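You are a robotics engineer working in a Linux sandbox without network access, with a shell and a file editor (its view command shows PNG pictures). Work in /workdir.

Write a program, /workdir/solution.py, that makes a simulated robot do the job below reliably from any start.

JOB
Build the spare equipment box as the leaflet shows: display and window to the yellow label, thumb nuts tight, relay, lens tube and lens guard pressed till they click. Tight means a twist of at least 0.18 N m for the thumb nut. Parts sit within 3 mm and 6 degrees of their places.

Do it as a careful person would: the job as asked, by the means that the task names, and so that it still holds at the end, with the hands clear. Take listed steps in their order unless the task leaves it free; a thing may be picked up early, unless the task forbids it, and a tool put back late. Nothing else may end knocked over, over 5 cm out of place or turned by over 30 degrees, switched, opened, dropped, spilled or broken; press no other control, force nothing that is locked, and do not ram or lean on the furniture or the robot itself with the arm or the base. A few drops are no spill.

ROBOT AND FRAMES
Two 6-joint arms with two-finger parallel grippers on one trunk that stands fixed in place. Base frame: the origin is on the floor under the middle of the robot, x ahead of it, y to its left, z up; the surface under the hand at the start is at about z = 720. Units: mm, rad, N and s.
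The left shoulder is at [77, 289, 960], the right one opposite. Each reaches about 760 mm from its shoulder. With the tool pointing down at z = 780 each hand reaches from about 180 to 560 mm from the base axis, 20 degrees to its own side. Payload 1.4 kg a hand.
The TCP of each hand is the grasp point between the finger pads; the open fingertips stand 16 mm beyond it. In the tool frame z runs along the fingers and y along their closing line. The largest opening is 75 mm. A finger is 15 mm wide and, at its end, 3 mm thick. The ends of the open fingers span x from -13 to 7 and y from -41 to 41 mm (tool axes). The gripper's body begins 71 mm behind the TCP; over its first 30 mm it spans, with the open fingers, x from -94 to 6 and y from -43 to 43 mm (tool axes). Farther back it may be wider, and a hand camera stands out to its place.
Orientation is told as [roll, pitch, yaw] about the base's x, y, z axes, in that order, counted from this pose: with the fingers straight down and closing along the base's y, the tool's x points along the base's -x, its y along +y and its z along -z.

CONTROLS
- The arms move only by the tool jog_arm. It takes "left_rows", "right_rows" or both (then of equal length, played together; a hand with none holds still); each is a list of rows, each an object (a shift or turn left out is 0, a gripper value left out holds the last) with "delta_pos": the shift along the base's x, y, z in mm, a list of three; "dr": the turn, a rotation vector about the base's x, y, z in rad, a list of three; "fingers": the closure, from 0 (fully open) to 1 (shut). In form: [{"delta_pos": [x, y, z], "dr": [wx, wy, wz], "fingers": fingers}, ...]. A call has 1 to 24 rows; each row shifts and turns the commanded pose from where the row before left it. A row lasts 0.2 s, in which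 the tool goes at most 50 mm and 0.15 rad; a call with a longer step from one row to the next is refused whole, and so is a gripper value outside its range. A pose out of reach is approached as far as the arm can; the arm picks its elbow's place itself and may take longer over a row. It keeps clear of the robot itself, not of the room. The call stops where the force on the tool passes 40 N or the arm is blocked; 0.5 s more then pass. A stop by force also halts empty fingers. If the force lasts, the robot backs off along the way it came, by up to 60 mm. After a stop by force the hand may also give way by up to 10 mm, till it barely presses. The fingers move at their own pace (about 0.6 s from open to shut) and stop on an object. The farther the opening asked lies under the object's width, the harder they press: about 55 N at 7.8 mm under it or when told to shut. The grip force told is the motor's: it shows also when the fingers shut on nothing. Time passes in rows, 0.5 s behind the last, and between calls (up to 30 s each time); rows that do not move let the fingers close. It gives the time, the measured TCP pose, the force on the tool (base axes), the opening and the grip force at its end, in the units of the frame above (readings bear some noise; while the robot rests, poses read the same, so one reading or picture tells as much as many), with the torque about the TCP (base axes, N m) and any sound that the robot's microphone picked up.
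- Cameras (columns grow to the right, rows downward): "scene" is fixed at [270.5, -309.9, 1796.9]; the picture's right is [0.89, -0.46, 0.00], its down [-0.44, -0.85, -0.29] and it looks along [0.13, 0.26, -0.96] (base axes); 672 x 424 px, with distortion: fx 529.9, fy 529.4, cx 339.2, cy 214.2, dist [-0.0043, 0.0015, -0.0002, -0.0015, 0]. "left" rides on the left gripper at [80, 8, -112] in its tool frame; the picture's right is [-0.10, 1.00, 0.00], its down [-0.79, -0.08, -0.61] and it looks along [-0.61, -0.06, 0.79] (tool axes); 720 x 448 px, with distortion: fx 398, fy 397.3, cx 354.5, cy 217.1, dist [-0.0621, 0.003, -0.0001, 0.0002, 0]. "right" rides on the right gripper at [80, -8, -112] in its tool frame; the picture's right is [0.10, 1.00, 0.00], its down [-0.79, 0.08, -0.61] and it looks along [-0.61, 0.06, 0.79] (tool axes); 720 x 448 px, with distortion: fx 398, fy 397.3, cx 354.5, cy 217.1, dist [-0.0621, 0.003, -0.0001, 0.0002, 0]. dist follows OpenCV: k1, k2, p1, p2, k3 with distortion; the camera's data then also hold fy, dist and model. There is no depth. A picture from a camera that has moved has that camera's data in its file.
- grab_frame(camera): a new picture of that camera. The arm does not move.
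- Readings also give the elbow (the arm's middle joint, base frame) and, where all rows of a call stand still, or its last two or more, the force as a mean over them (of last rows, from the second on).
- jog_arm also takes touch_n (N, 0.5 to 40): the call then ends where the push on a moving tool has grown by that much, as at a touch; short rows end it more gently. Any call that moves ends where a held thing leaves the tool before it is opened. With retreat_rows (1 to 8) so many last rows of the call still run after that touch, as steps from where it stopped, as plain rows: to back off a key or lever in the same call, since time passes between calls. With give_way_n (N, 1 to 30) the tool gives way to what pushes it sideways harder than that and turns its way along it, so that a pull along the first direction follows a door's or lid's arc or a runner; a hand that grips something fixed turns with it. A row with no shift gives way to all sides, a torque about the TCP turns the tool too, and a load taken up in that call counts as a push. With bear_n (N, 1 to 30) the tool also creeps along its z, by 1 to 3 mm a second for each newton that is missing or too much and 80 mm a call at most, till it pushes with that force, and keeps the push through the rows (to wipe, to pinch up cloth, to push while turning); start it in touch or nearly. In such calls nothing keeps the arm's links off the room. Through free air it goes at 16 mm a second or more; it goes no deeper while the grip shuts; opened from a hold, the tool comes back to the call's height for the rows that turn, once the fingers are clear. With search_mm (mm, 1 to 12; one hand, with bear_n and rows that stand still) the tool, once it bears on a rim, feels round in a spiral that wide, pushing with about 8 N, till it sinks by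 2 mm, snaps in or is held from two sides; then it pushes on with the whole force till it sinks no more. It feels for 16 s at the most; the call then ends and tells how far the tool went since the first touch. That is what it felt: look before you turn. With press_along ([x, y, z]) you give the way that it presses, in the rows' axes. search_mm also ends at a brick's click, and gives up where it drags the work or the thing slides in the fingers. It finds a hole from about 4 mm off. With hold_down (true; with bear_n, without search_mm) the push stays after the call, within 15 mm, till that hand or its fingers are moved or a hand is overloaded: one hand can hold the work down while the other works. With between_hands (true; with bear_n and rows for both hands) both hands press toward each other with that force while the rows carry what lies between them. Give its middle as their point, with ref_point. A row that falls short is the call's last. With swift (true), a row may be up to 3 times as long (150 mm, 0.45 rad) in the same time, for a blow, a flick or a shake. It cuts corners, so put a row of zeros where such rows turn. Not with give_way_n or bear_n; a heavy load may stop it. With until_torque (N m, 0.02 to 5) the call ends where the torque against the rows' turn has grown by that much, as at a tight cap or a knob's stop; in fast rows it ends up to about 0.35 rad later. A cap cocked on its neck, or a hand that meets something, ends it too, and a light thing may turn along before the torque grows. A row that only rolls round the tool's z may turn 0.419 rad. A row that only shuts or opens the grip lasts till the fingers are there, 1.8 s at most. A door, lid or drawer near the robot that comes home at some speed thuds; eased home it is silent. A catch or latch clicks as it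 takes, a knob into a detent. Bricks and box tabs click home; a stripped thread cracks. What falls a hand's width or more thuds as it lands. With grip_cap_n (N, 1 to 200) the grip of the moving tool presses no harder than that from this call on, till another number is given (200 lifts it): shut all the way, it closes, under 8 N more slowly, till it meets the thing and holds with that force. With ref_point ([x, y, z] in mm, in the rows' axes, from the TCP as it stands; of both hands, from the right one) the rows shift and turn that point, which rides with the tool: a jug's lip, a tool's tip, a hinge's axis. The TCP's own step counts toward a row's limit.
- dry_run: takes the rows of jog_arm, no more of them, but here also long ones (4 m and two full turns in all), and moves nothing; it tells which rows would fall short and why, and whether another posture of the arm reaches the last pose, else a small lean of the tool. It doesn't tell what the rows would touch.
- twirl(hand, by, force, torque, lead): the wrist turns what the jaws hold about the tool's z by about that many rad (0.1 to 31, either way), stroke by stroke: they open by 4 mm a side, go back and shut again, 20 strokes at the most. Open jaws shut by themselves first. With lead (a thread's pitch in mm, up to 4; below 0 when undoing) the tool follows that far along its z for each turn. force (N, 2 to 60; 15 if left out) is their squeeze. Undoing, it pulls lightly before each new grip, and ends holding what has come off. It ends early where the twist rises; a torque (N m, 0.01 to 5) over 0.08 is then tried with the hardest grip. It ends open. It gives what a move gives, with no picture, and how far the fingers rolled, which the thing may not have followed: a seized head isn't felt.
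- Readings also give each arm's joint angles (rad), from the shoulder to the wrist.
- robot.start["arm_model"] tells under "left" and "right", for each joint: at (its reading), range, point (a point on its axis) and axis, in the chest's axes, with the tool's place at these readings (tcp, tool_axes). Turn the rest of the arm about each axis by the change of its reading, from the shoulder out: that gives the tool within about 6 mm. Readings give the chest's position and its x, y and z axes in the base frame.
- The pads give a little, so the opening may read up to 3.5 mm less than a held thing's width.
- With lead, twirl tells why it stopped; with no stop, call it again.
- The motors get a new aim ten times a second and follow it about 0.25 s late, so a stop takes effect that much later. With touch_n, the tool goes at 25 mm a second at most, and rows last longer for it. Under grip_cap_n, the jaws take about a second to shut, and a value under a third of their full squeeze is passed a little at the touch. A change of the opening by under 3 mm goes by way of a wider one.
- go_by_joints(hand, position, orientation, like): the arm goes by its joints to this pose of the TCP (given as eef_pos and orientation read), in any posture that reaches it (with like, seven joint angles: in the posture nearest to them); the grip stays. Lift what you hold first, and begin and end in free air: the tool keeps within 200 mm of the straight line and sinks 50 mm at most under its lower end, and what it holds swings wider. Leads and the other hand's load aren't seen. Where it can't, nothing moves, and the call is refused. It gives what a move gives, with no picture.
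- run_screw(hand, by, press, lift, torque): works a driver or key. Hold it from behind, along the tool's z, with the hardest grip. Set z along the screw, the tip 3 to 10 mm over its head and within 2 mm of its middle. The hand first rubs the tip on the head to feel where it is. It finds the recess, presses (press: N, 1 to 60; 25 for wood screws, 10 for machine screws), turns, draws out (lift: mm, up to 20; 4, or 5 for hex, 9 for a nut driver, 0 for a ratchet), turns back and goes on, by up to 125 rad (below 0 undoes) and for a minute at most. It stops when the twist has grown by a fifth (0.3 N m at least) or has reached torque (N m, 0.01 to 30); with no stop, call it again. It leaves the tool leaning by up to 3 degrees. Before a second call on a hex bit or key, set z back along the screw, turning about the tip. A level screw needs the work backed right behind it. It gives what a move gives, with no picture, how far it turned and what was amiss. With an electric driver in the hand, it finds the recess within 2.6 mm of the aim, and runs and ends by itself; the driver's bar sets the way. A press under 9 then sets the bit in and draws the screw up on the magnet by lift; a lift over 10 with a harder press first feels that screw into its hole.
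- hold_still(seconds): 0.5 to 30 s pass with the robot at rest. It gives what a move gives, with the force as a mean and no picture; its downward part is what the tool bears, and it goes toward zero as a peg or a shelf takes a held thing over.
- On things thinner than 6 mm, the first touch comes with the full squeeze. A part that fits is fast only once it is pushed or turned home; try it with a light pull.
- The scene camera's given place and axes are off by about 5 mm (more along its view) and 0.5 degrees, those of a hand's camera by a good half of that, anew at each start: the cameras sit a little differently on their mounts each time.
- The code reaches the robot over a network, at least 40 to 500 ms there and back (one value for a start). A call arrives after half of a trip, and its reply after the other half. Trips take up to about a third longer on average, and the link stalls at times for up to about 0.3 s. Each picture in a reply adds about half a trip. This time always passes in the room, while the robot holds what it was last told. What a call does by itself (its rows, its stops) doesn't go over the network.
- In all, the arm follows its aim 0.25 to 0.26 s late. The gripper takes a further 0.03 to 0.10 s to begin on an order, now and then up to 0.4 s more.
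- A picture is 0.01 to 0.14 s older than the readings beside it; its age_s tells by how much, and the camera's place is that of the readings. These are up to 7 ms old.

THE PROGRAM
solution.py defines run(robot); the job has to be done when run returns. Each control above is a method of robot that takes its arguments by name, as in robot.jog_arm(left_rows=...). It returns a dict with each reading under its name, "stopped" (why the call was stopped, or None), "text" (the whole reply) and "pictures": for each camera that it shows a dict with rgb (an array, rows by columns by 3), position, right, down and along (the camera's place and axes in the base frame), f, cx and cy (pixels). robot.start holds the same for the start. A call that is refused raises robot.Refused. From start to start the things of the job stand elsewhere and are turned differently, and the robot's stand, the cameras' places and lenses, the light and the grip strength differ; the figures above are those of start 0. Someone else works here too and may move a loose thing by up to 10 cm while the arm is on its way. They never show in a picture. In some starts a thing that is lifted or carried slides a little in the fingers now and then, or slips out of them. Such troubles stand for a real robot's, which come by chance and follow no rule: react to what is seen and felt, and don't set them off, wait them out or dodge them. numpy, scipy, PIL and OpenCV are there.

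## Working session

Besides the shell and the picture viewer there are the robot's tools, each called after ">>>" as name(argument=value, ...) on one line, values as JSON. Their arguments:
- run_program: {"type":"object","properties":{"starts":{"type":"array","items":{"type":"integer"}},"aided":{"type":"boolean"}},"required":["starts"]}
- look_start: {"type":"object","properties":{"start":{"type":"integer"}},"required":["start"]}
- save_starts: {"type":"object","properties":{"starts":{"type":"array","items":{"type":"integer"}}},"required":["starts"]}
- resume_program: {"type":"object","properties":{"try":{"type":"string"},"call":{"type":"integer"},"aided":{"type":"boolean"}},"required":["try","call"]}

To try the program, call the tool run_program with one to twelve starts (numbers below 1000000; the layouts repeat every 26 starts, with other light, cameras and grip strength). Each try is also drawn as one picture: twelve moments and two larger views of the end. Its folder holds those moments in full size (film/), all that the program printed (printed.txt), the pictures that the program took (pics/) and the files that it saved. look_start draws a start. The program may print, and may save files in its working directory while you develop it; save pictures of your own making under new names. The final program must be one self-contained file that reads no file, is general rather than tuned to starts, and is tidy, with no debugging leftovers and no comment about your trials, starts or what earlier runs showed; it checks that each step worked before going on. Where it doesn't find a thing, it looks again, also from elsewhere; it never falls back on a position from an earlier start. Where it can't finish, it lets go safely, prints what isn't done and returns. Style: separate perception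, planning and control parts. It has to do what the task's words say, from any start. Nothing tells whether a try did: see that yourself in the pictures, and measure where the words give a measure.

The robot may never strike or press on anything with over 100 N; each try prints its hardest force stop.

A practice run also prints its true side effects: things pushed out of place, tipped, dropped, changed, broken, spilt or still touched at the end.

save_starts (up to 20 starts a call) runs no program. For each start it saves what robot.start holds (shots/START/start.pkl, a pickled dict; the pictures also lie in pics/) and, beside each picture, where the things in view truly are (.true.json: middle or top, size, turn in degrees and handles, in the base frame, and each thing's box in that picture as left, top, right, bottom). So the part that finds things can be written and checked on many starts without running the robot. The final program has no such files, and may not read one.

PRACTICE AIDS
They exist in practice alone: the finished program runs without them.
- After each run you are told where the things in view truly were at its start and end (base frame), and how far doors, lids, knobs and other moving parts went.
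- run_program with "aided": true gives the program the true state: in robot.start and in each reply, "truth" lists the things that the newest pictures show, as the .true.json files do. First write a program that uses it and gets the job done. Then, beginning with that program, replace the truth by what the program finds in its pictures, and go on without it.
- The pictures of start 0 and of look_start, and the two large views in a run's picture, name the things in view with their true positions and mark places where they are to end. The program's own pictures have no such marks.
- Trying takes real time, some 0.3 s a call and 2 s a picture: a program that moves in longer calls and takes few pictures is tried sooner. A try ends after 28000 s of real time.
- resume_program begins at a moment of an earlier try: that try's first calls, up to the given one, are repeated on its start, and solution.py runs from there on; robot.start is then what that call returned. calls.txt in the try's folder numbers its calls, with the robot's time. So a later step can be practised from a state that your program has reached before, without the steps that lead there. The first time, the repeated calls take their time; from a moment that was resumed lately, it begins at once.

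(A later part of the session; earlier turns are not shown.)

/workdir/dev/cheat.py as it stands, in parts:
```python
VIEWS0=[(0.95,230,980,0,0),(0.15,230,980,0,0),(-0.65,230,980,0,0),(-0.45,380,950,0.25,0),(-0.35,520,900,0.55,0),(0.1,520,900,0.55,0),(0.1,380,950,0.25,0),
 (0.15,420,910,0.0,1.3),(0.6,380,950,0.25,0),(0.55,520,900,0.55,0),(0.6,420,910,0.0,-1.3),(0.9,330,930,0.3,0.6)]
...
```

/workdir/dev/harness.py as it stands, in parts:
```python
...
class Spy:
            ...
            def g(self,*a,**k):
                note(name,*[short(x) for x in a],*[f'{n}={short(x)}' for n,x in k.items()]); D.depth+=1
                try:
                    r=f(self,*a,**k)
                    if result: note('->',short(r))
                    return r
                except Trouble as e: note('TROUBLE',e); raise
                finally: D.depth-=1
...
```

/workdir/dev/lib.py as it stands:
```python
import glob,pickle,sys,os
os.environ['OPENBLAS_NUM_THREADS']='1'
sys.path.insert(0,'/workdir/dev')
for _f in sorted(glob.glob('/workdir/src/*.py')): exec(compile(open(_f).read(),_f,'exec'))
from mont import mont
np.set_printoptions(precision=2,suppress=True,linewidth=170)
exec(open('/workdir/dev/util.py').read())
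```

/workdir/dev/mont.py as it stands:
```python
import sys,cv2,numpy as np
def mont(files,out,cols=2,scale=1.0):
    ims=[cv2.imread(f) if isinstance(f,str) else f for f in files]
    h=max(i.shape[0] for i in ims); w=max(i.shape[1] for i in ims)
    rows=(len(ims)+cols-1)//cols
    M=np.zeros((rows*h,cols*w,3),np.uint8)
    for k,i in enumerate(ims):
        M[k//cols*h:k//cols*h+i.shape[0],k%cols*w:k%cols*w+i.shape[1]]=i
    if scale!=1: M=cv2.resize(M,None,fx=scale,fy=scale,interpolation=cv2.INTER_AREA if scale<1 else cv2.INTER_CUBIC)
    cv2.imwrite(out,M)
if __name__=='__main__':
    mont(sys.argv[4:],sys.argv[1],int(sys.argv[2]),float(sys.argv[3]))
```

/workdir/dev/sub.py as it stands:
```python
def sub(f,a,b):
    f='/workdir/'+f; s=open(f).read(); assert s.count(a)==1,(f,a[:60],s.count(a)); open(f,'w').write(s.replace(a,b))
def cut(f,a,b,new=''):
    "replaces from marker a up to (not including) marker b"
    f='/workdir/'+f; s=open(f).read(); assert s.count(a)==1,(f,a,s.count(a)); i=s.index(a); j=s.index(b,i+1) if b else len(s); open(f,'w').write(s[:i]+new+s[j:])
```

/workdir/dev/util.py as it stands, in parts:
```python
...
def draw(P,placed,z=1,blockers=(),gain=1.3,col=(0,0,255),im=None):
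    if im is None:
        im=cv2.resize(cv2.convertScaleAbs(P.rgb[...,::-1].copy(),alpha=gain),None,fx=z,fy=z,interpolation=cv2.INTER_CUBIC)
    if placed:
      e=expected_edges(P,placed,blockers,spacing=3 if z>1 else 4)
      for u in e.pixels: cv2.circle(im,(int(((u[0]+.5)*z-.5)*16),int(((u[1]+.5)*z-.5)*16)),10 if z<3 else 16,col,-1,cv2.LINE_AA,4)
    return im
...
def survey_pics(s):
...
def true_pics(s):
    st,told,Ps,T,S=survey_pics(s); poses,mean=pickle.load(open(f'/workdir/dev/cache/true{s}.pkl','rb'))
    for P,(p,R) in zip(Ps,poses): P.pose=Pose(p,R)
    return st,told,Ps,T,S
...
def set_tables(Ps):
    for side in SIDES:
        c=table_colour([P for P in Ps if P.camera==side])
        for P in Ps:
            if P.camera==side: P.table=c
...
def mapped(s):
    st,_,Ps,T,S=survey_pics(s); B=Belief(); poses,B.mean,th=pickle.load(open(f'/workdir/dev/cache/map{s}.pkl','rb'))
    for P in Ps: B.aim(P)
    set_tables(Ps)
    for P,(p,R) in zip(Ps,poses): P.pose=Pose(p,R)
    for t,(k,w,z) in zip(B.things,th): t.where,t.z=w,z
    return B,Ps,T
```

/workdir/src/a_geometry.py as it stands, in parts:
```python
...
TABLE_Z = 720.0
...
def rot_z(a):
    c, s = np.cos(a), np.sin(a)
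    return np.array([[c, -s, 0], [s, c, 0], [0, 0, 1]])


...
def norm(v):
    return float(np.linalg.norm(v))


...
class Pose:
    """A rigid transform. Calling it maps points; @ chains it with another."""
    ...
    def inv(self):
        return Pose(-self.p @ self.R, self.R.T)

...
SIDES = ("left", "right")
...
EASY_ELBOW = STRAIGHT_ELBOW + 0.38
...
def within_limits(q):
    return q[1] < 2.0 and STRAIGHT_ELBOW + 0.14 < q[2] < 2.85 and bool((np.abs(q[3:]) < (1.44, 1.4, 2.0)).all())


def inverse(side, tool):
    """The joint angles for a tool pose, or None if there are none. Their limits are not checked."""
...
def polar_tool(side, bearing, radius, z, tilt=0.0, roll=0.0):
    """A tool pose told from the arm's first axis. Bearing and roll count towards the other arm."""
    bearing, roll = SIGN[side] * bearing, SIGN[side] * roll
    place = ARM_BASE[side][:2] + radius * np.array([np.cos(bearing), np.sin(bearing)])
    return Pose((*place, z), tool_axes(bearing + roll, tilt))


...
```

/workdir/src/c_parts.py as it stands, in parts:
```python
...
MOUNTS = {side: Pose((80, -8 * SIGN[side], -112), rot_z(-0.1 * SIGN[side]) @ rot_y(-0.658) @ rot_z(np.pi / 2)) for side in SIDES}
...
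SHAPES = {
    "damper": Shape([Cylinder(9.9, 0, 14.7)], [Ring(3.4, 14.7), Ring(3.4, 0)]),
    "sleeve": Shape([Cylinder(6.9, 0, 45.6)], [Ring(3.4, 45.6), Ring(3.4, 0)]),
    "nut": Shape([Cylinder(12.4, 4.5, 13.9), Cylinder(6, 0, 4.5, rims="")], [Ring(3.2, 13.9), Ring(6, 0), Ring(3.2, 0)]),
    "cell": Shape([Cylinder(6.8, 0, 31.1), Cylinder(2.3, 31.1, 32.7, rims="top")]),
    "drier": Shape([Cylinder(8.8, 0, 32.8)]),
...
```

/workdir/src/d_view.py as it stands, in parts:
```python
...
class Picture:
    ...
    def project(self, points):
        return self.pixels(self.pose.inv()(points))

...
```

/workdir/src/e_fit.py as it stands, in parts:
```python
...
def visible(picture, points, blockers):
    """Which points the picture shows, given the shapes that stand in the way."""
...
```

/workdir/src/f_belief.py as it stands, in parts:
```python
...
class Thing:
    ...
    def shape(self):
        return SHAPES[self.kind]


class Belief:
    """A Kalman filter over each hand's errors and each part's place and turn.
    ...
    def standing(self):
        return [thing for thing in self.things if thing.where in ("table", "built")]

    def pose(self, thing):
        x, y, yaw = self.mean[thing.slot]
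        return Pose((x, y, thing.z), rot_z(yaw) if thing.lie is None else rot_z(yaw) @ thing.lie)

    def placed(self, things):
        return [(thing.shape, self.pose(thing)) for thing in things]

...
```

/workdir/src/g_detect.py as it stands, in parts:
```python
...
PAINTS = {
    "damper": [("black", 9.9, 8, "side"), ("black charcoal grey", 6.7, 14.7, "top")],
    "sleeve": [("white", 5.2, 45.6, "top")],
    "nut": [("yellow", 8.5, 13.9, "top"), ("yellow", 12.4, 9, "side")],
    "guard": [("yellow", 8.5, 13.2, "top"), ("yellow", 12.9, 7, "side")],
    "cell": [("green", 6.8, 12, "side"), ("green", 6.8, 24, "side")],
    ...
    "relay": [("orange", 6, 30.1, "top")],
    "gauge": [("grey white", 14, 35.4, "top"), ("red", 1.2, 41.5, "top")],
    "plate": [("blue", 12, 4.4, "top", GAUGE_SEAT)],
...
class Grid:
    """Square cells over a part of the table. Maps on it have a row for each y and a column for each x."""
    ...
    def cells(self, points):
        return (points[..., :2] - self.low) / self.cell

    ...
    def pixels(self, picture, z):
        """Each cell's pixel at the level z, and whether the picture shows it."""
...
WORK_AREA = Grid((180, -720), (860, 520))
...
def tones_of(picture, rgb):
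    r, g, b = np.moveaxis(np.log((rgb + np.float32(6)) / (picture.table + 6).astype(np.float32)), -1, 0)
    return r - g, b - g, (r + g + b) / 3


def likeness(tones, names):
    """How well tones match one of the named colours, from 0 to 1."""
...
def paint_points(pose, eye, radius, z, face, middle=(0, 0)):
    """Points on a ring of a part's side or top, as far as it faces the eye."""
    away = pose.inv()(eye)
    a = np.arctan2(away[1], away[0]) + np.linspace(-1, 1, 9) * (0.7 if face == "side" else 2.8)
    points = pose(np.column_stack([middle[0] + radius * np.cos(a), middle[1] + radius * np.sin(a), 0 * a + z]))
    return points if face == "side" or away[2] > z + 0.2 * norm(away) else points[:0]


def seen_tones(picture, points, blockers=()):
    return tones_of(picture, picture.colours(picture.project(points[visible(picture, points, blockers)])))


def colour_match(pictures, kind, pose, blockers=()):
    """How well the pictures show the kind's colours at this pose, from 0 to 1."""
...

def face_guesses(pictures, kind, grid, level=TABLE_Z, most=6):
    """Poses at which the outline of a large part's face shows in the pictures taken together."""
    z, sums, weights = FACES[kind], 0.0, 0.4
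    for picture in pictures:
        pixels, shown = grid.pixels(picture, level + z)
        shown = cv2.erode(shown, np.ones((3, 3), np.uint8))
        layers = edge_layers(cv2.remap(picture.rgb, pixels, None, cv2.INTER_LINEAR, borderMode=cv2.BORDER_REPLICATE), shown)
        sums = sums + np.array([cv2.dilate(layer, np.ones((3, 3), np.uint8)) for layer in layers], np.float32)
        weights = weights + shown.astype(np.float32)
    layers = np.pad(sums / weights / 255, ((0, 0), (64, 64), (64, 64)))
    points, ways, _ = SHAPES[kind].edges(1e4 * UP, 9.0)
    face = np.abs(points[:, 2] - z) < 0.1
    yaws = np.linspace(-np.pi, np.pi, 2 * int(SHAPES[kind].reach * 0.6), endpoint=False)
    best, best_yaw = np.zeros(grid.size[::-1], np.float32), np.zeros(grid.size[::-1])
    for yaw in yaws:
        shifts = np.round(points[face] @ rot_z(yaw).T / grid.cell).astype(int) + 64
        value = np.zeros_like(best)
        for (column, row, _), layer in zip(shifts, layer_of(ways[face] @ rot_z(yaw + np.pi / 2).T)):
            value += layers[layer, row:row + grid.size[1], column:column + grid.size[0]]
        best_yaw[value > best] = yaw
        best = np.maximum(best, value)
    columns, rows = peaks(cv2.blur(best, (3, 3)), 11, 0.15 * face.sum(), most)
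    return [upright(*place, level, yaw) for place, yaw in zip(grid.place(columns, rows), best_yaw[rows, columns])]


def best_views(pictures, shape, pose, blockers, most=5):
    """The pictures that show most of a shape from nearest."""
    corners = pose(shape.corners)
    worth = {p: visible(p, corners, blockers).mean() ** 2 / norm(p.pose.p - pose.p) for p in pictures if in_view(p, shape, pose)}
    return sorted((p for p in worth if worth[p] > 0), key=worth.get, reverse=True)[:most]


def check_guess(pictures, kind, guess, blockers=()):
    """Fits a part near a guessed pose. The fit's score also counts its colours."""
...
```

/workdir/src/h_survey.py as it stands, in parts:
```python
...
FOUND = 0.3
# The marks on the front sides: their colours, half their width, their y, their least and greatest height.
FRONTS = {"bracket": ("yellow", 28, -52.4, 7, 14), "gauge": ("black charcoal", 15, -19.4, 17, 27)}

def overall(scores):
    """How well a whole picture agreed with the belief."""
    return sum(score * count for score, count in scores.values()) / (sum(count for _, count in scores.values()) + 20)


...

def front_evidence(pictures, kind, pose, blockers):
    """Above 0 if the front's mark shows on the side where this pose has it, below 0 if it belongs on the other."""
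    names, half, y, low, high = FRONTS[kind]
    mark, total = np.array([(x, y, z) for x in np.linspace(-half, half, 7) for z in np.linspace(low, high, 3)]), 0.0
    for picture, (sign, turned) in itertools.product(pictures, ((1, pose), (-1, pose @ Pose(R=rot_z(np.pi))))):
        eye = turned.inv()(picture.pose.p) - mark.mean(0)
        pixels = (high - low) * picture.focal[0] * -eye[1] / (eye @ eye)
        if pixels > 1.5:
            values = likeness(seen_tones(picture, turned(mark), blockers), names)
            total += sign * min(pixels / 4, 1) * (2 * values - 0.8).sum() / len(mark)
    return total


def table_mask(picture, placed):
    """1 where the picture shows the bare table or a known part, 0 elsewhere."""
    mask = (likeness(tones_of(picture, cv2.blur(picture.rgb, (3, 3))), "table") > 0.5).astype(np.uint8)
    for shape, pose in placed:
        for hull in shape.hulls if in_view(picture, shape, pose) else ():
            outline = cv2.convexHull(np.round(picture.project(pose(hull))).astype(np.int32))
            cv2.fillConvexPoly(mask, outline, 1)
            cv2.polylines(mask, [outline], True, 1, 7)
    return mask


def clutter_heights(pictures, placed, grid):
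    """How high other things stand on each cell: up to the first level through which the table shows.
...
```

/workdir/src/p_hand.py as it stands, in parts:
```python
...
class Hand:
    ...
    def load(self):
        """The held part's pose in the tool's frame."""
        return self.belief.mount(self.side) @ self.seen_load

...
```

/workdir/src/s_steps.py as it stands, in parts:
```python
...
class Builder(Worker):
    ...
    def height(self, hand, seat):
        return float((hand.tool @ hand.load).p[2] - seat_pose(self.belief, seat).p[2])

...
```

View /tmp/a.png

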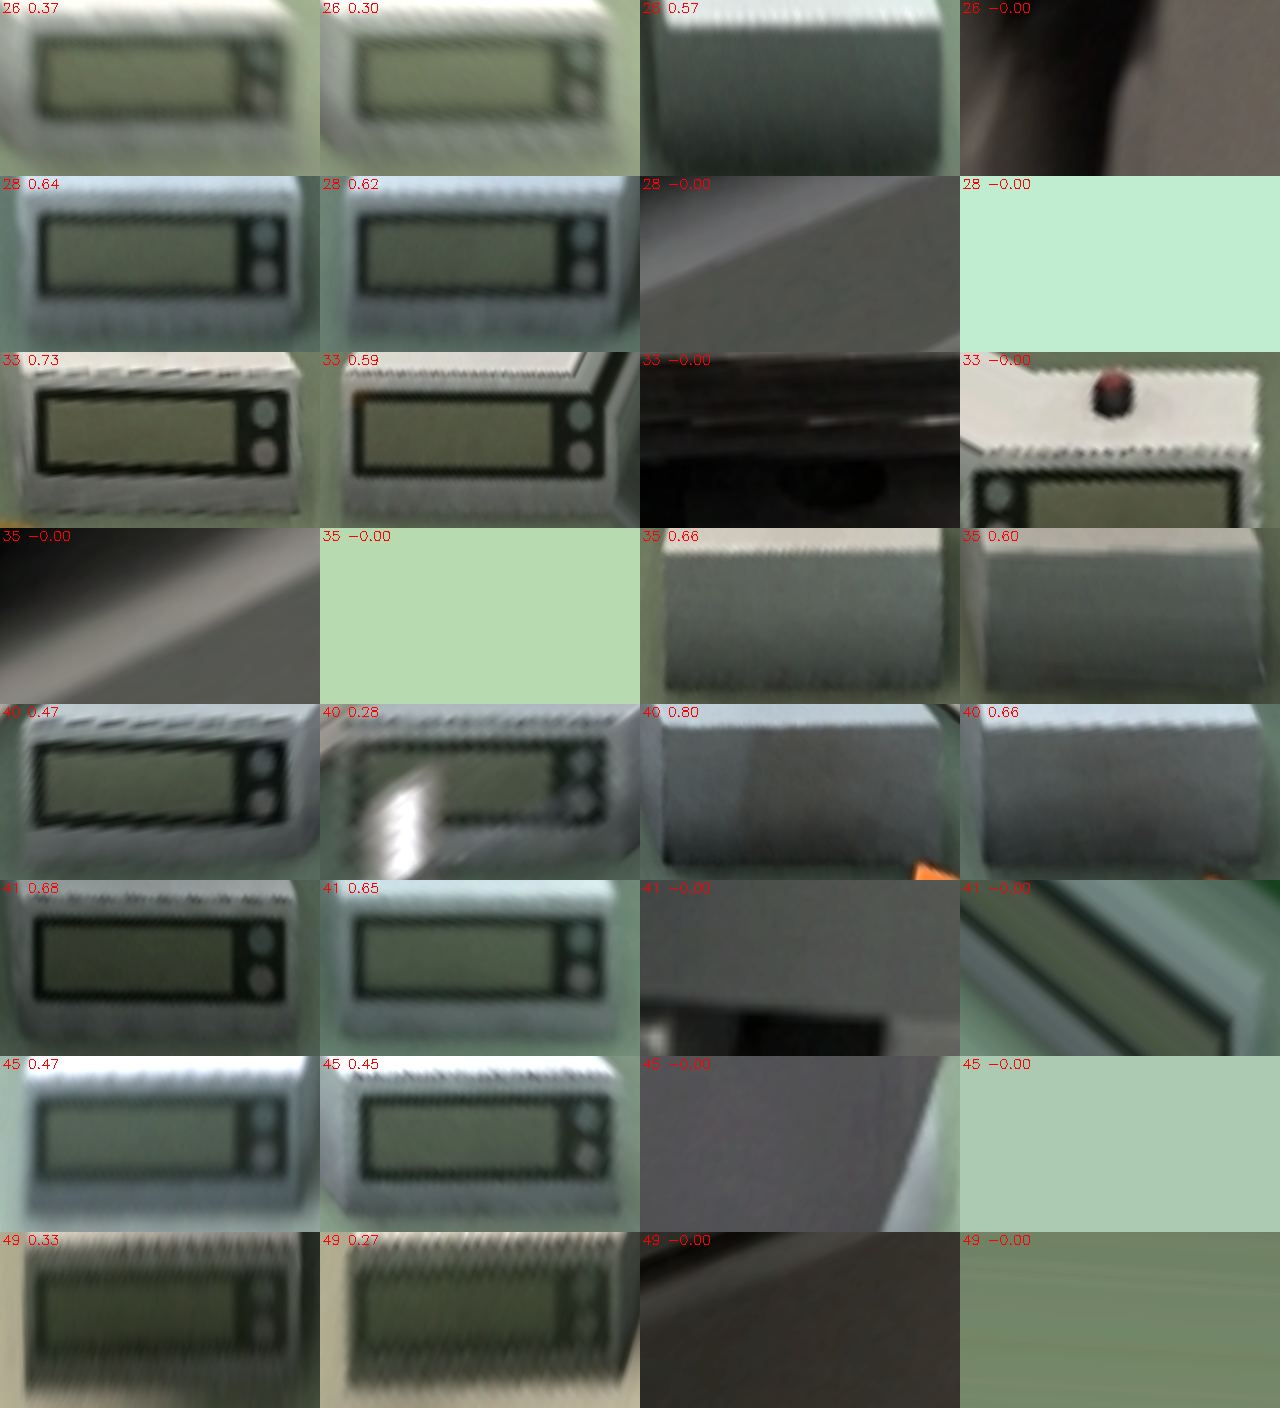

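```bash
cd /workdir; cat > /tmp/p.py <<'EOF'
exec(open('/workdir/dev/sub.py').read())
f='src/h_survey.py'
cut(f,'# The marks on the front sides','\n\ndef overall','''# The marked area on a part's front side: half its width, its y, its least and greatest height.
FRONTS = {"bracket": (28, -52.4, 7, 14), "gauge": (34, -19.4, 6, 34)}
''')
cut(f,'def front_evidence(','def table_mask(','''def display_match(colours):
    """How much a patch with one sample a millimetre looks like the gauge's framed display."""
    pattern = np.ones((23, 63), np.float32)
    pattern[2:-1, 1:] = 0
    pattern[4:-3, 3:50] = 0.8
    brightness = np.log(colours.mean(2) + 6)
    return cv2.matchTemplate(brightness, cv2.GaussianBlur(pattern, (0, 0), 1.2), cv2.TM_CCOEFF_NORMED).max()


def front_evidence(pictures, kind, pose, blockers):
    """Above 0 if the front's mark shows on the side where this pose has it, below 0 if it belongs on the other."""
    half, y, low, high = FRONTS[kind]
    x, z = np.meshgrid(np.arange(-half, half + 1), np.arange(low, high + 1))
    mark, total = np.dstack([x, np.full(x.shape, y), z]), 0.0
    for picture, (sign, turned) in itertools.product(pictures, ((1, pose), (-1, pose @ Pose(R=rot_z(np.pi))))):
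        eye = turned.inv()(picture.pose.p) - mark.mean((0, 1))
        detail = picture.focal[0] * -eye[1] / (eye @ eye)
        if detail > 0.25 and visible(picture, turned(mark[::3, ::3].reshape(-1, 3)), blockers).mean() > 0.9:
            colours = picture.colours(picture.project(turned(mark)))
            match = display_match(colours) if kind == "gauge" else likeness(tones_of(picture, colours), "yellow").mean()
            total += sign * min(detail / 0.5, 1) * np.clip((match - 0.4) / 0.3, -1, 1)
    return total


''')
EOF
python /tmp/p.py; cat > /tmp/t.py <<'EOF'
exec(open('/workdir/dev/lib.py').read())
for s in range(26,52):
    st,_,Ps,T,S=true_pics(s); set_tables(Ps); out=[]
    for kind in FRONTS:
        c=[p for k,p in T if k==kind]
        if not c: continue
        p=c[0]; known=[(SHAPES[k],q) for k,q in T if k!=kind]
        v=[front_evidence([P],kind,p,known) for P in Ps]; out.append((kind,round(sum(v),1),sum(x!=0 for x in v),round(min(v),2)))
    print(s,*[f'{a} {b:.1f} n{c} min{d:.2f}' for a,b,c,d in out])
EOF
python /tmp/t.py
```

```text
26 bracket 7.4 n9 min0.00 gauge 2.0 n3 min0.00
27 bracket 7.5 n9 min0.00 gauge 2.0 n2 min0.00
28 bracket 5.7 n7 min0.00 gauge 3.6 n4 min0.00
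29 bracket 5.6 n6 min0.00 gauge 3.9 n6 min0.00
30 bracket 5.5 n7 min0.00 gauge 3.5 n5 min0.00
31 bracket 6.7 n8 min0.00 gauge 3.4 n4 min0.00
32 bracket 3.3 n4 min0.00 gauge 1.2 n2 min0.00
33 bracket 9.9 n11 min0.00 gauge 5.6 n6 min0.00
34 bracket 9.4 n11 min0.00 gauge 0.0 n0 min0.00
35 bracket 5.9 n7 min0.00 gauge 3.0 n3 min0.00
36 bracket 9.5 n11 min0.00 gauge 2.2 n4 min0.00
37 bracket 8.1 n10 min0.00 gauge 3.5 n4 min0.00
38 bracket 3.6 n4 min0.00 gauge 6.1 n7 min0.00
39 bracket 8.5 n10 min0.00 gauge 8.5 n10 min0.00
40 bracket 9.7 n11 min0.00 gauge 6.9 n8 min0.00
41 bracket 5.0 n6 min0.00 gauge 3.0 n3 min0.00
42 bracket 5.8 n7 min0.00 gauge 1.0 n1 min0.00
43 bracket 5.9 n7 min0.00 gauge 1.9 n2 min0.00
44 bracket 10.0 n11 min0.00 gauge 4.4 n6 min0.00
45 bracket 9.0 n10 min0.00 gauge 4.3 n6 min0.00
46 bracket 5.6 n7 min0.00 gauge 0.0 n0 min0.00
47 bracket 4.6 n6 min0.00 gauge 0.9 n3 min-0.60
48 bracket 8.8 n10 min0.00 gauge 5.4 n6 min0.00
49 bracket 9.1 n10 min0.00 gauge 1.0 n2 min0.00
50 bracket 8.5 n10 min0.00 gauge 5.7 n6 min0.00
51 bracket 9.4 n11 min0.00 gauge 1.1 n2 min0.00
```

```bash
cd /workdir; (python dev/s1.py $(seq 26 2 50) > /tmp/o1 2>&1 &  python dev/s1.py $(seq 27 2 51) > /tmp/o2 2>&1; wait); sort /tmp/o1 /tmp/o2 | cut -c1-330
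```

```text
Still running in the background as job /tmp/bash_jobs.1000/aee6925160e9 (pid 6285).
```

```bash
cat /tmp/bash_jobs.1000/aee6925160e9/stdout
```

```text
26 True 9/1@2 9/1@3 23/4@19 23/21@46 b+7.4 g+2.9 mean [-0.1 -0.6] max 1.7 [] lost [] extra []
27 True 7/1@2 7/1@3 23/4@22 23/21@49 b+7.5 g+2.0 mean [-1.5 -0.9] max 0.9 [] lost [] extra [('relay', 365, -104), ('tube', 539, 324), ('nut', 368, -332), ('guard', 390, 116)]
28 True 9/1@21 9/1@23 22/3@39 23/4@45 23/21@71 b+5.8 g+4.2 mean [ 1. -0.] max 3.1 [] lost [] extra [('guard', 439, 187)]
29 True 9/1@2 9/1@3 24/4@21 24/21@47 b+4.6 g+4.0 mean [ 0.6 -0.6] max 1.5 [] lost [] extra [('relay', 538, -362), ('tube', 728, 82), ('nut', 520, -246), ('nut', 397, -28), ('guard', 471, -107)]
30 True 9/1@2 9/1@4 23/4@19 23/21@45 b+5.5 g+3.5 mean [-0.4 -0.1] max 1.5 [] lost [] extra [('relay', 660, -229), ('tube', 401, 282), ('nut', 320, -392), ('nut', 355, -547), ('guard', 414, -462)]
31 True 9/1@2 9/1@3 22/4@19 22/21@41 b+6.7 g+3.4 mean [-0.6  0.3] max 1.1 [] lost [] extra [('relay', 422, -330), ('tube', 357, -91), ('nut', 243, -246), ('guard', 471, -310)]
32 True 7/1@3 7/1@4 23/3@20 23/4@27 23/21@53 b+3.3 g+1.2 mean [-1.3  1. ] max 0.8 [] lost [] extra [('relay', 436, -431), ('tube', 485, 39), ('nut', 472, -257), ('nut', 403, -516), ('guard', 390, -162)]
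33 True 9/1@3 9/1@4 24/4@20 24/21@46 b+9.9 g+5.6 mean [-1.1  1.4] max 0.9 [] lost [] extra [('relay', 439, -415), ('tube', 634, -218), ('nut', 573, -222), ('nut', 497, -350), ('guard', 721, 57)]
34 True 9/1@2 9/1@3 23/3@14 23/3@20 23/20@39 23/20@47 23/20@56 b+9.4 mean [-1.2  0.6] max 1.6 ['MISS gauge[ 272. -303.  720.]'] lost ['gauge'] extra [('tube', 672, 58), ('guard', 282, -55)]
35 True 10/1@4 10/1@6 21/4@22 21/21@44 b+6.0 g+3.0 mean [-0.5  0.2] max 0.7 [] lost [] extra [('relay', 592, -440), ('tube', 426, -4), ('guard', 360, -22)]
36 True 8/1@2 9/1@4 22/4@20 23/21@45 b+9.5 g+2.2 mean [-3.8 -0.4] max 1.9 [] lost [] extra [('relay', 404, 123), ('tube', 259, 323), ('nut', 413, -383), ('nut', 303, -251), ('guard', 361, -234)]
37 True 7/1@1 7/1@2 23/4@15 24/21@39 b+8.1 g+3.5 mean [-2.9 -0.5] max 2.4 [] lost [] extra [('relay', 424, -146), ('tube', 355, 4), ('nut', 585, -403), ('nut', 511, -325), ('guard', 528, -430)]
38 True 9/1@2 9/1@3 23/4@18 24/21@42 b+3.6 g+6.2 mean [-2.1 -0.3] max 1.7 [] lost [] extra [('relay', 431, 147), ('tube', 483, 256), ('nut', 302, -252), ('nut', 704, -356), ('guard', 384, -115)]
39 True 10/1@2 10/1@3 22/4@20 23/21@44 b+8.4 g+8.6 mean [-0.9 -0.5] max 1.0 [] lost [] extra [('relay', 456, -132), ('tube', 665, -58), ('nut', 701, -397), ('nut', 571, -398), ('guard', 441, -272)]
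40 True 8/1@2 8/1@3 22/4@19 22/21@40 b+9.7 g+6.9 mean [ 1.3 -1.5] max 2.3 [] lost [] extra [('relay', 637, -101), ('tube', 309, 20), ('nut', 432, -153), ('nut', 591, -344), ('guard', 406, -273)]
41 True 10/1@2 10/1@3 21/4@18 21/20@44 21/20@54 21/21@66 b+5.1 g+3.0 mean [ 0.1 -0.2] max 1.3 [] lost [] extra [('relay', 654, -173), ('tube', 354, -135), ('nut', 604, -403), ('nut', 467, -441), ('guard', 639, -73)]
42 True 9/1@2 9/1@3 22/4@18 23/21@42 b+5.8 g+1.0 mean [-0.9  0.1] max 1.4 [] lost [] extra [('relay', 694, -315), ('tube', 408, 81), ('nut', 399, -267), ('nut', 412, -386), ('guard', 420, 210)]
43 True 9/1@5 9/1@7 21/4@19 23/21@45 b+5.9 g+1.9 mean [-0.6  0. ] max 0.7 [] lost [] extra [('relay', 350, -557), ('tube', 376, 106), ('guard', 359, -72)]
44 True 9/1@2 9/1@3 23/4@18 24/21@42 b+10.0 g+4.4 mean [ 0.9 -1.1] max 3.3 [] lost [] extra []
45 True 9/1@2 9/1@3 21/3@17 21/3@27 22/20@48 23/21@60 b+9.0 g+4.0 mean [-1.7  0.5] max 1.6 [] lost [] extra [('relay', 706, -17), ('tube', 656, -145), ('nut', 450, -469), ('guard', 483, -330)]
46 True 9/1@3 9/1@4 23/4@19 23/21@42 b+5.6 g+0.0 mean [ 0.6 -1.1] max 2.0 [] lost [] extra [('relay', 390, -427), ('tube', 472, -384), ('nut', 321, -401), ('nut', 325, -544), ('guard', 343, -127)]
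47 True 9/1@3 9/1@4 21/3@18 21/3@23 23/20@46 23/20@54 23/20@61 b+4.7 mean [-0.4  0.2] max 1.1 ['MISS gauge[ 472. -591.  720.]'] lost ['gauge'] extra [('relay', 469, -209), ('tube', 451, 34), ('guard', 461, -390)]
48 True 9/1@2 9/1@3 23/4@17 23/21@40 b+8.8 g+5.4 mean [-1.7  0.8] max 1.5 [] lost [] extra []
49 True 8/1@2 8/1@3 24/4@15 24/21@39 b+9.1 g+1.0 mean [-1.8 -0.4] max 1.5 [] lost [] extra [('relay', 557, -431), ('tube', 453, -204), ('nut', 498, -300), ('nut', 538, -249), ('guard', 501, -83)]
50 True 7/1@1 7/1@2 21/3@15 24/4@23 24/21@43 b+8.6 g+5.7 mean [-0.9 -0.4] max 0.8 [] lost [] extra [('relay', 622, -23), ('tube', 430, 203), ('nut', 403, 0), ('nut', 429, -186), ('guard', 674, -135)]
51 True 8/1@2 8/1@3 23/4@16 23/21@38 b+9.4 g+1.0 mean [-1.5 -0. ] max 1.0 [] lost [] extra [('guard', 641, 95)]
```

```bash
cd /workdir; cat > /tmp/t.py <<'EOF'
exec(open('/workdir/dev/lib.py').read())
ims=[]
for s in (34,47,45):
    B,Ps,T=mapped(s); p=[p for k,p in T if k=='gauge'][0]; known=B.placed([t for t in B.standing() if t.kind!='gauge'])
    G=face_guesses(Ps,'gauge',WORK_AREA,most=30); print(s,p.p,[(n,g.p.round()) for n,g in enumerate(G) if norm(g.p-p.p)<25],[g.p[:2].round().tolist() for g in G[:8]])
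    f=check_guess(Ps,'gauge',p,known); V=best_views(Ps,SHAPES['gauge'],p,known); print(f.score,f.count,len(V),colour_match(V,'gauge',p,known))
    for P in V[:2]: ims.append(draw(P,[(SHAPES['gauge'],p)],gain=1))
mont(ims,'/tmp/a.png',2)
EOF
python /tmp/t.py
```

```text
34 [ 272. -303.  720.] [(14, array([ 274., -302.,  720.]))] [[488.0, 436.0], [572.0, 192.0], [488.0, 404.0], [528.0, 402.0], [448.0, 398.0], [552.0, 438.0], [590.0, 402.0], [618.0, 402.0]]
0.5583573908771227 118 4 0.9375
47 [ 472. -591.  720.] [(0, array([ 472., -590.,  720.]))] [[472.0, -590.0], [530.0, 302.0], [490.0, 348.0], [490.0, 312.0], [490.0, 296.0], [450.0, 300.0], [592.0, 304.0], [556.0, 40.0]]
0.26316221612271096 372 5 0.42471039295196533
45 [ 421. -124.  720.] [(0, array([ 420., -124.,  720.]))] [[420.0, -124.0], [538.0, 392.0], [600.0, 396.0], [538.0, 344.0], [636.0, 352.0], [574.0, 352.0], [600.0, 352.0], [662.0, 354.0]]
0.6669360326653263 567 5 0.9510763883590698
```

View /tmp/a.png

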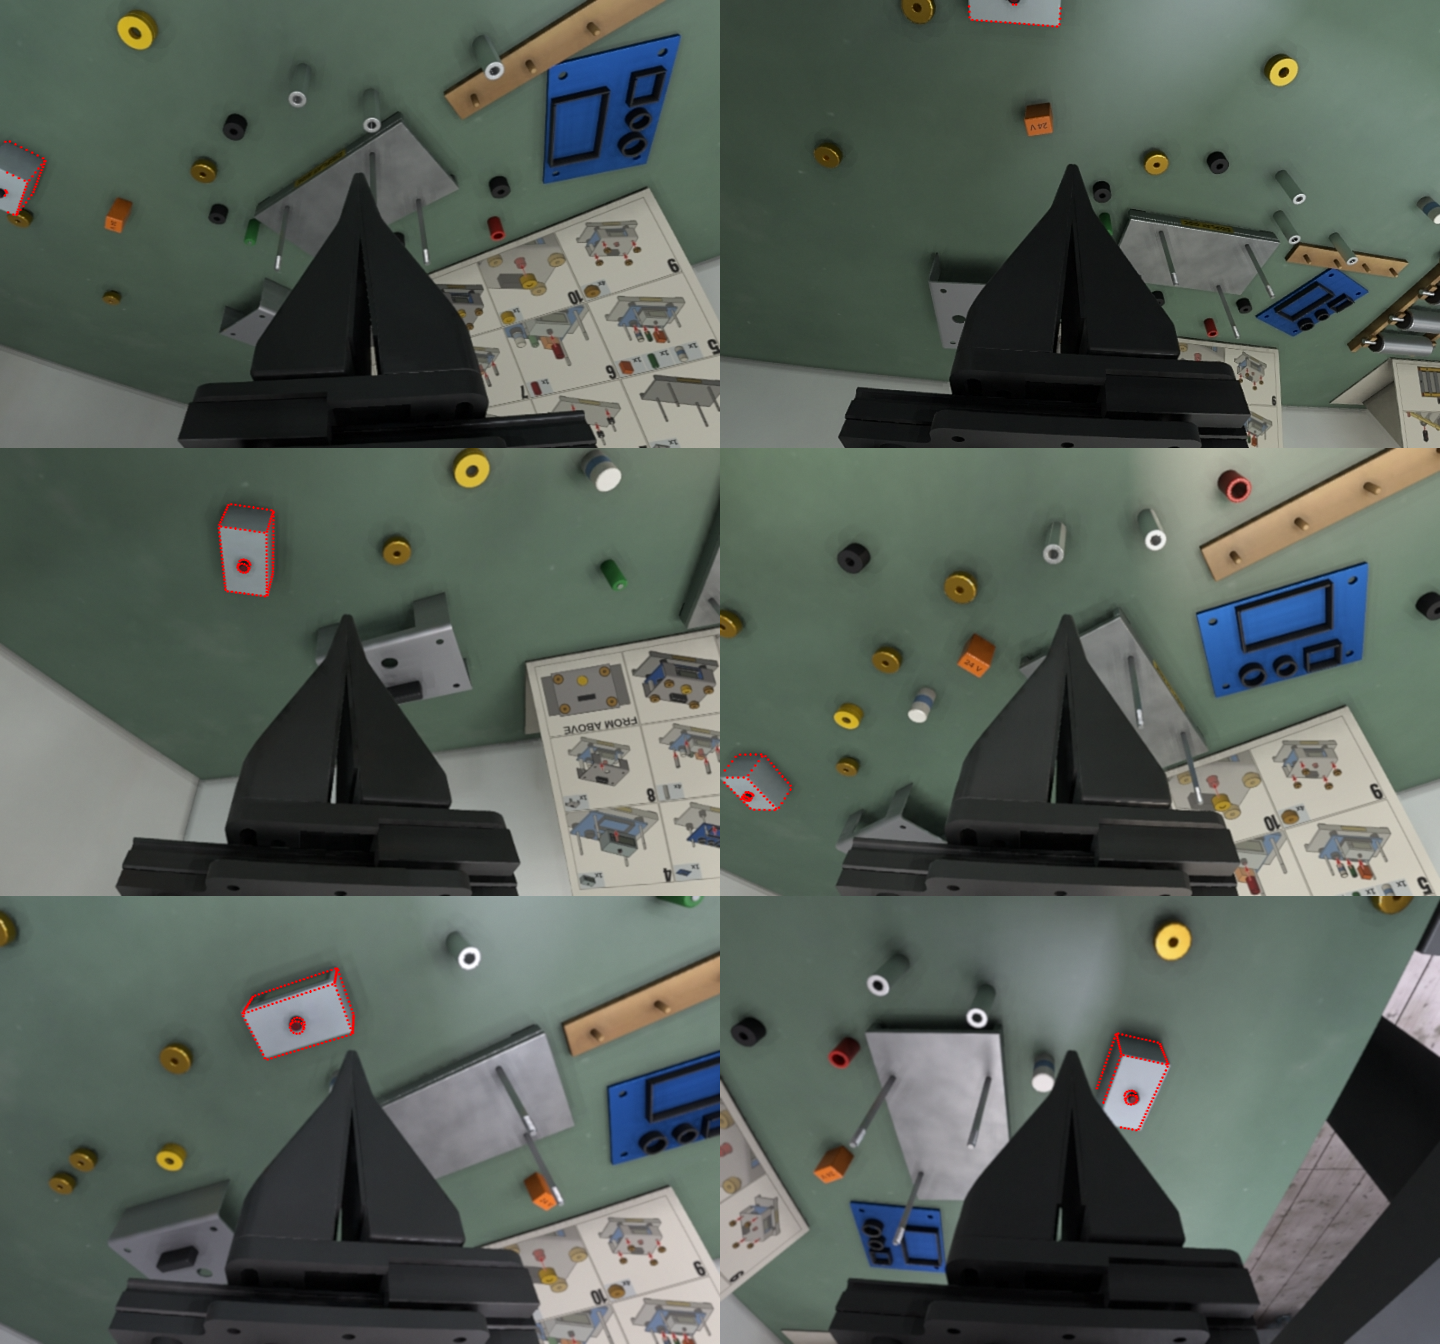

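```bash
cd /workdir; cat > /tmp/t.py <<'EOF'
exec(open('/workdir/dev/lib.py').read())
exec(open('/workdir/dev/cheat.py').read())
st,_,Ps,T,S=survey_pics(28); P=Ps[0]
G=Grid((180,-720),(860,520),4)
def cover(views):
    n=0
    for side in SIDES:
        P=[p for p in Ps if p.side==side][0]
        for v in views:
            tool=polar_tool(side,*v); q=inverse(side,tool)
            if side=='left' and (q is None or not within_limits(q) or q[2]<EASY_ELBOW): print('limit',v,q)
            P.pose=tool@MOUNTS[side]
            near=np.linalg.norm(G.points-P.pose.p[:2],axis=-1)<1.25*(P.pose.p[2]-720)
            n=n+cv2.erode(G.pixels(P,720)[1]*G.pixels(P,765)[1],np.ones((7,7),np.uint8))*near
    return n
def show(n):
    im=cv2.applyColorMap(np.clip(n*40,0,255).astype(np.uint8),cv2.COLORMAP_JET); im[n==0]=0
    im=cv2.resize(im,None,fx=3,fy=3,interpolation=0)
    for s in range(26,52):
        B,_,_=M[s]
        for t in B.standing(): c=(G.cells(B.pose(t).p)*3).astype(int); cv2.circle(im,tuple(map(int,c)),2,(255,255,255),-1)
    return im
M={}
for s in range(26,52):
    B=Belief(); poses,B.mean,th=pickle.load(open(f'/workdir/dev/cache/map{s}.pkl','rb'))
    for t,(k,w,z) in zip(B.things,th): t.where,t.z=w,z
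    M[s]=(B,0,0)
V1=VIEWS0+[(0.55,215,980,-0.25,0),(-0.25,215,980,-0.25,0),(-1.0,260,970,0,0.3)]
mont([show(cover(VIEWS0)),show(cover(V1))],'/tmp/a.png',2)
R={}
for s in range(26,52):
    st,_,Ps,T,S=true_pics(s); set_tables(Ps)
    for k,p in T:
        if k in('gauge','hood','bracket'):
            for P in best_views(Ps,SHAPES[k],p,()):
                for names,*place in PAINTS[k]:
                    t=np.array(seen_tones(P,paint_points(p,P.pose.p,*place)))
                    if t.shape[1]>4: R.setdefault((k,names),[]).append(np.median(t,1))
for k,v in R.items(): print(k,np.percentile(v,[1,5,50,95,99],axis=0).T.round(2).tolist())
EOF
python /tmp/t.py
```

```text
limit (0.55, 215, 980, -0.25, 0) [-0.55  0.17  1.71  1.51 -0.   -0.  ]
limit (-0.25, 215, 980, -0.25, 0) [ 0.25  0.17  1.71  1.51 -0.    0.  ]
('bracket', 'grey white') [[0.08, 0.09, 0.12, 0.16, 0.17], [0.05, 0.06, 0.09, 0.12, 0.14], [-0.05, -0.01, 0.22, 0.57, 0.97]]
('gauge', 'grey white') [[0.04, 0.05, 0.07, 0.11, 0.13], [0.09, 0.1, 0.13, 0.15, 0.16], [0.22, 0.24, 0.42, 0.63, 0.73]]
('gauge', 'red') [[0.22, 0.36, 0.8, 1.1, 1.23], [0.09, 0.1, 0.15, 0.2, 0.24], [-0.85, -0.78, -0.55, -0.17, 0.17]]
('hood', 'grey white') [[0.06, 0.08, 0.13, 0.17, 0.17], [0.08, 0.1, 0.12, 0.16, 0.17], [-0.78, -0.05, 0.12, 0.44, 0.71]]
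('hood', 'black charcoal') [[0.08, 0.08, 0.12, 0.15, 0.16], [0.08, 0.09, 0.12, 0.15, 0.16], [-1.03, -0.95, -0.73, -0.54, -0.25]]
```

View /tmp/a.png

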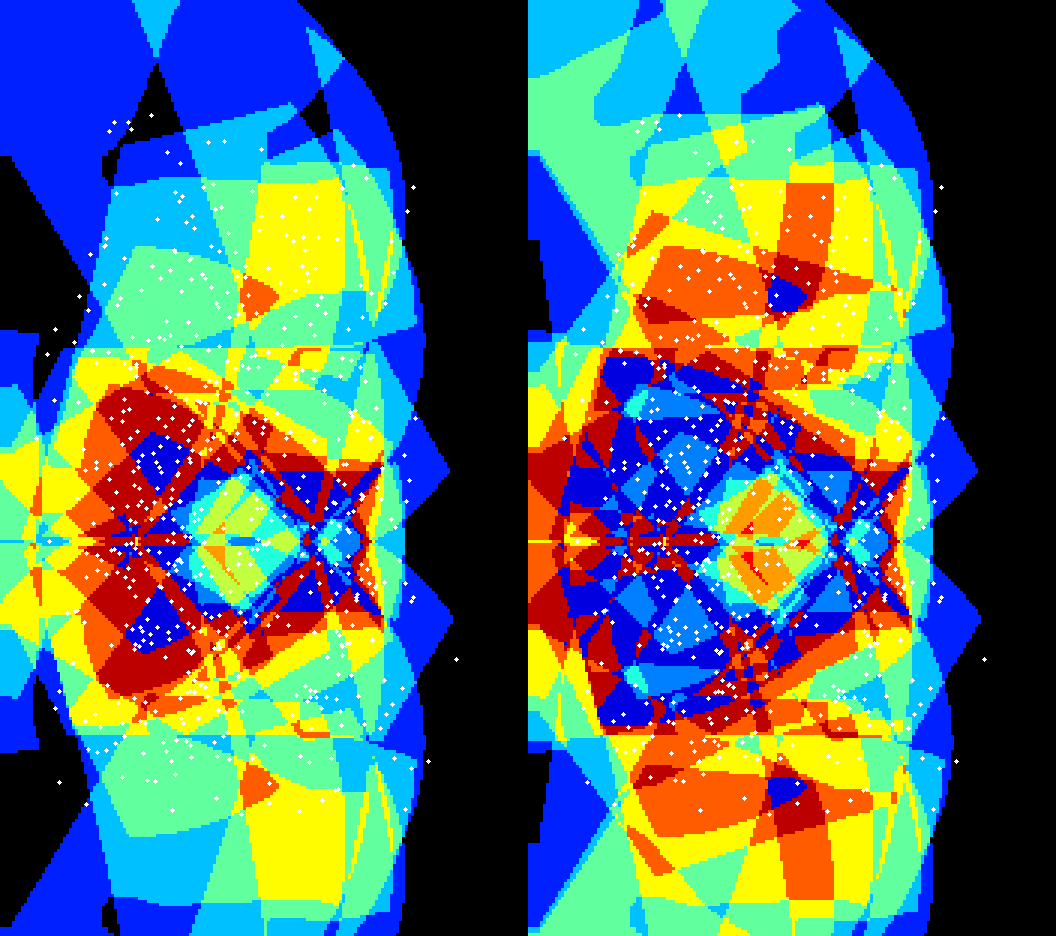

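```bash
cd /workdir; cat > /tmp/p.py <<'EOF'
exec(open('/workdir/dev/sub.py').read())
f='src/g_detect.py'
sub(f,'("red", 1.2, 41.5, "top")','("red black charcoal", 1.5, 41.5, "top")')
sub(f,'level=TABLE_Z, most=6)','level=TABLE_Z, most=10)')
EOF
python /tmp/p.py; python dev/s1.py 34 47 > /tmp/o1 &
cat > dev/s4.py <<'EOF'
exec(open('/workdir/dev/lib.py').read()); import time
ims=[]
for s in map(int,sys.argv[1:]):
    B,Ps,T=mapped(s); t0=time.process_time(); G=Grid((20,-800),(900,760),3.0)
    H=clutter_heights(Ps,B.placed(B.standing()),G); print(time.process_time()-t0)
    im=cv2.applyColorMap(np.sqrt(H*230).astype(np.uint8),cv2.COLORMAP_JET); im[H==0]=(40,40,40); im=cv2.resize(im,None,fx=1.5,fy=1.5,interpolation=0)
    for t in B.standing():
        for h in t.shape.hulls: cv2.polylines(im,[cv2.convexHull(np.round(G.cells(B.pose(t)(h))*1.5).astype(np.int32))],True,(255,255,255),1)
    ims.append(im)
mont(ims,'/tmp/a.png',4)
EOF
python dev/s4.py 26 28 33 41 35 36 49 51; wait; cat /tmp/o1
```

```text
1.130075306
0.9574030490000003
1.0416034770000002
1.4263580969999996
1.4024098390000006
1.405746733
1.1947004329999995
1.1570205060000003
34 True 9/1@2 9/1@3 23/3@21 23/3@28 23/20@50 23/20@58 23/20@67 b+9.4 mean [-1.2  0.6] max 1.6 ['MISS gauge[ 272. -303.  720.]'] lost ['gauge'] extra [('tube', 672, 58), ('guard', 282, -55)]
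47 True 9/1@3 9/1@5 21/4@20 23/21@46 b+4.7 g+0.9 mean [-0.4  0.3] max 1.1 [] lost [] extra [('relay', 469, -209), ('tube', 451, 34), ('guard', 461, -390)]
```

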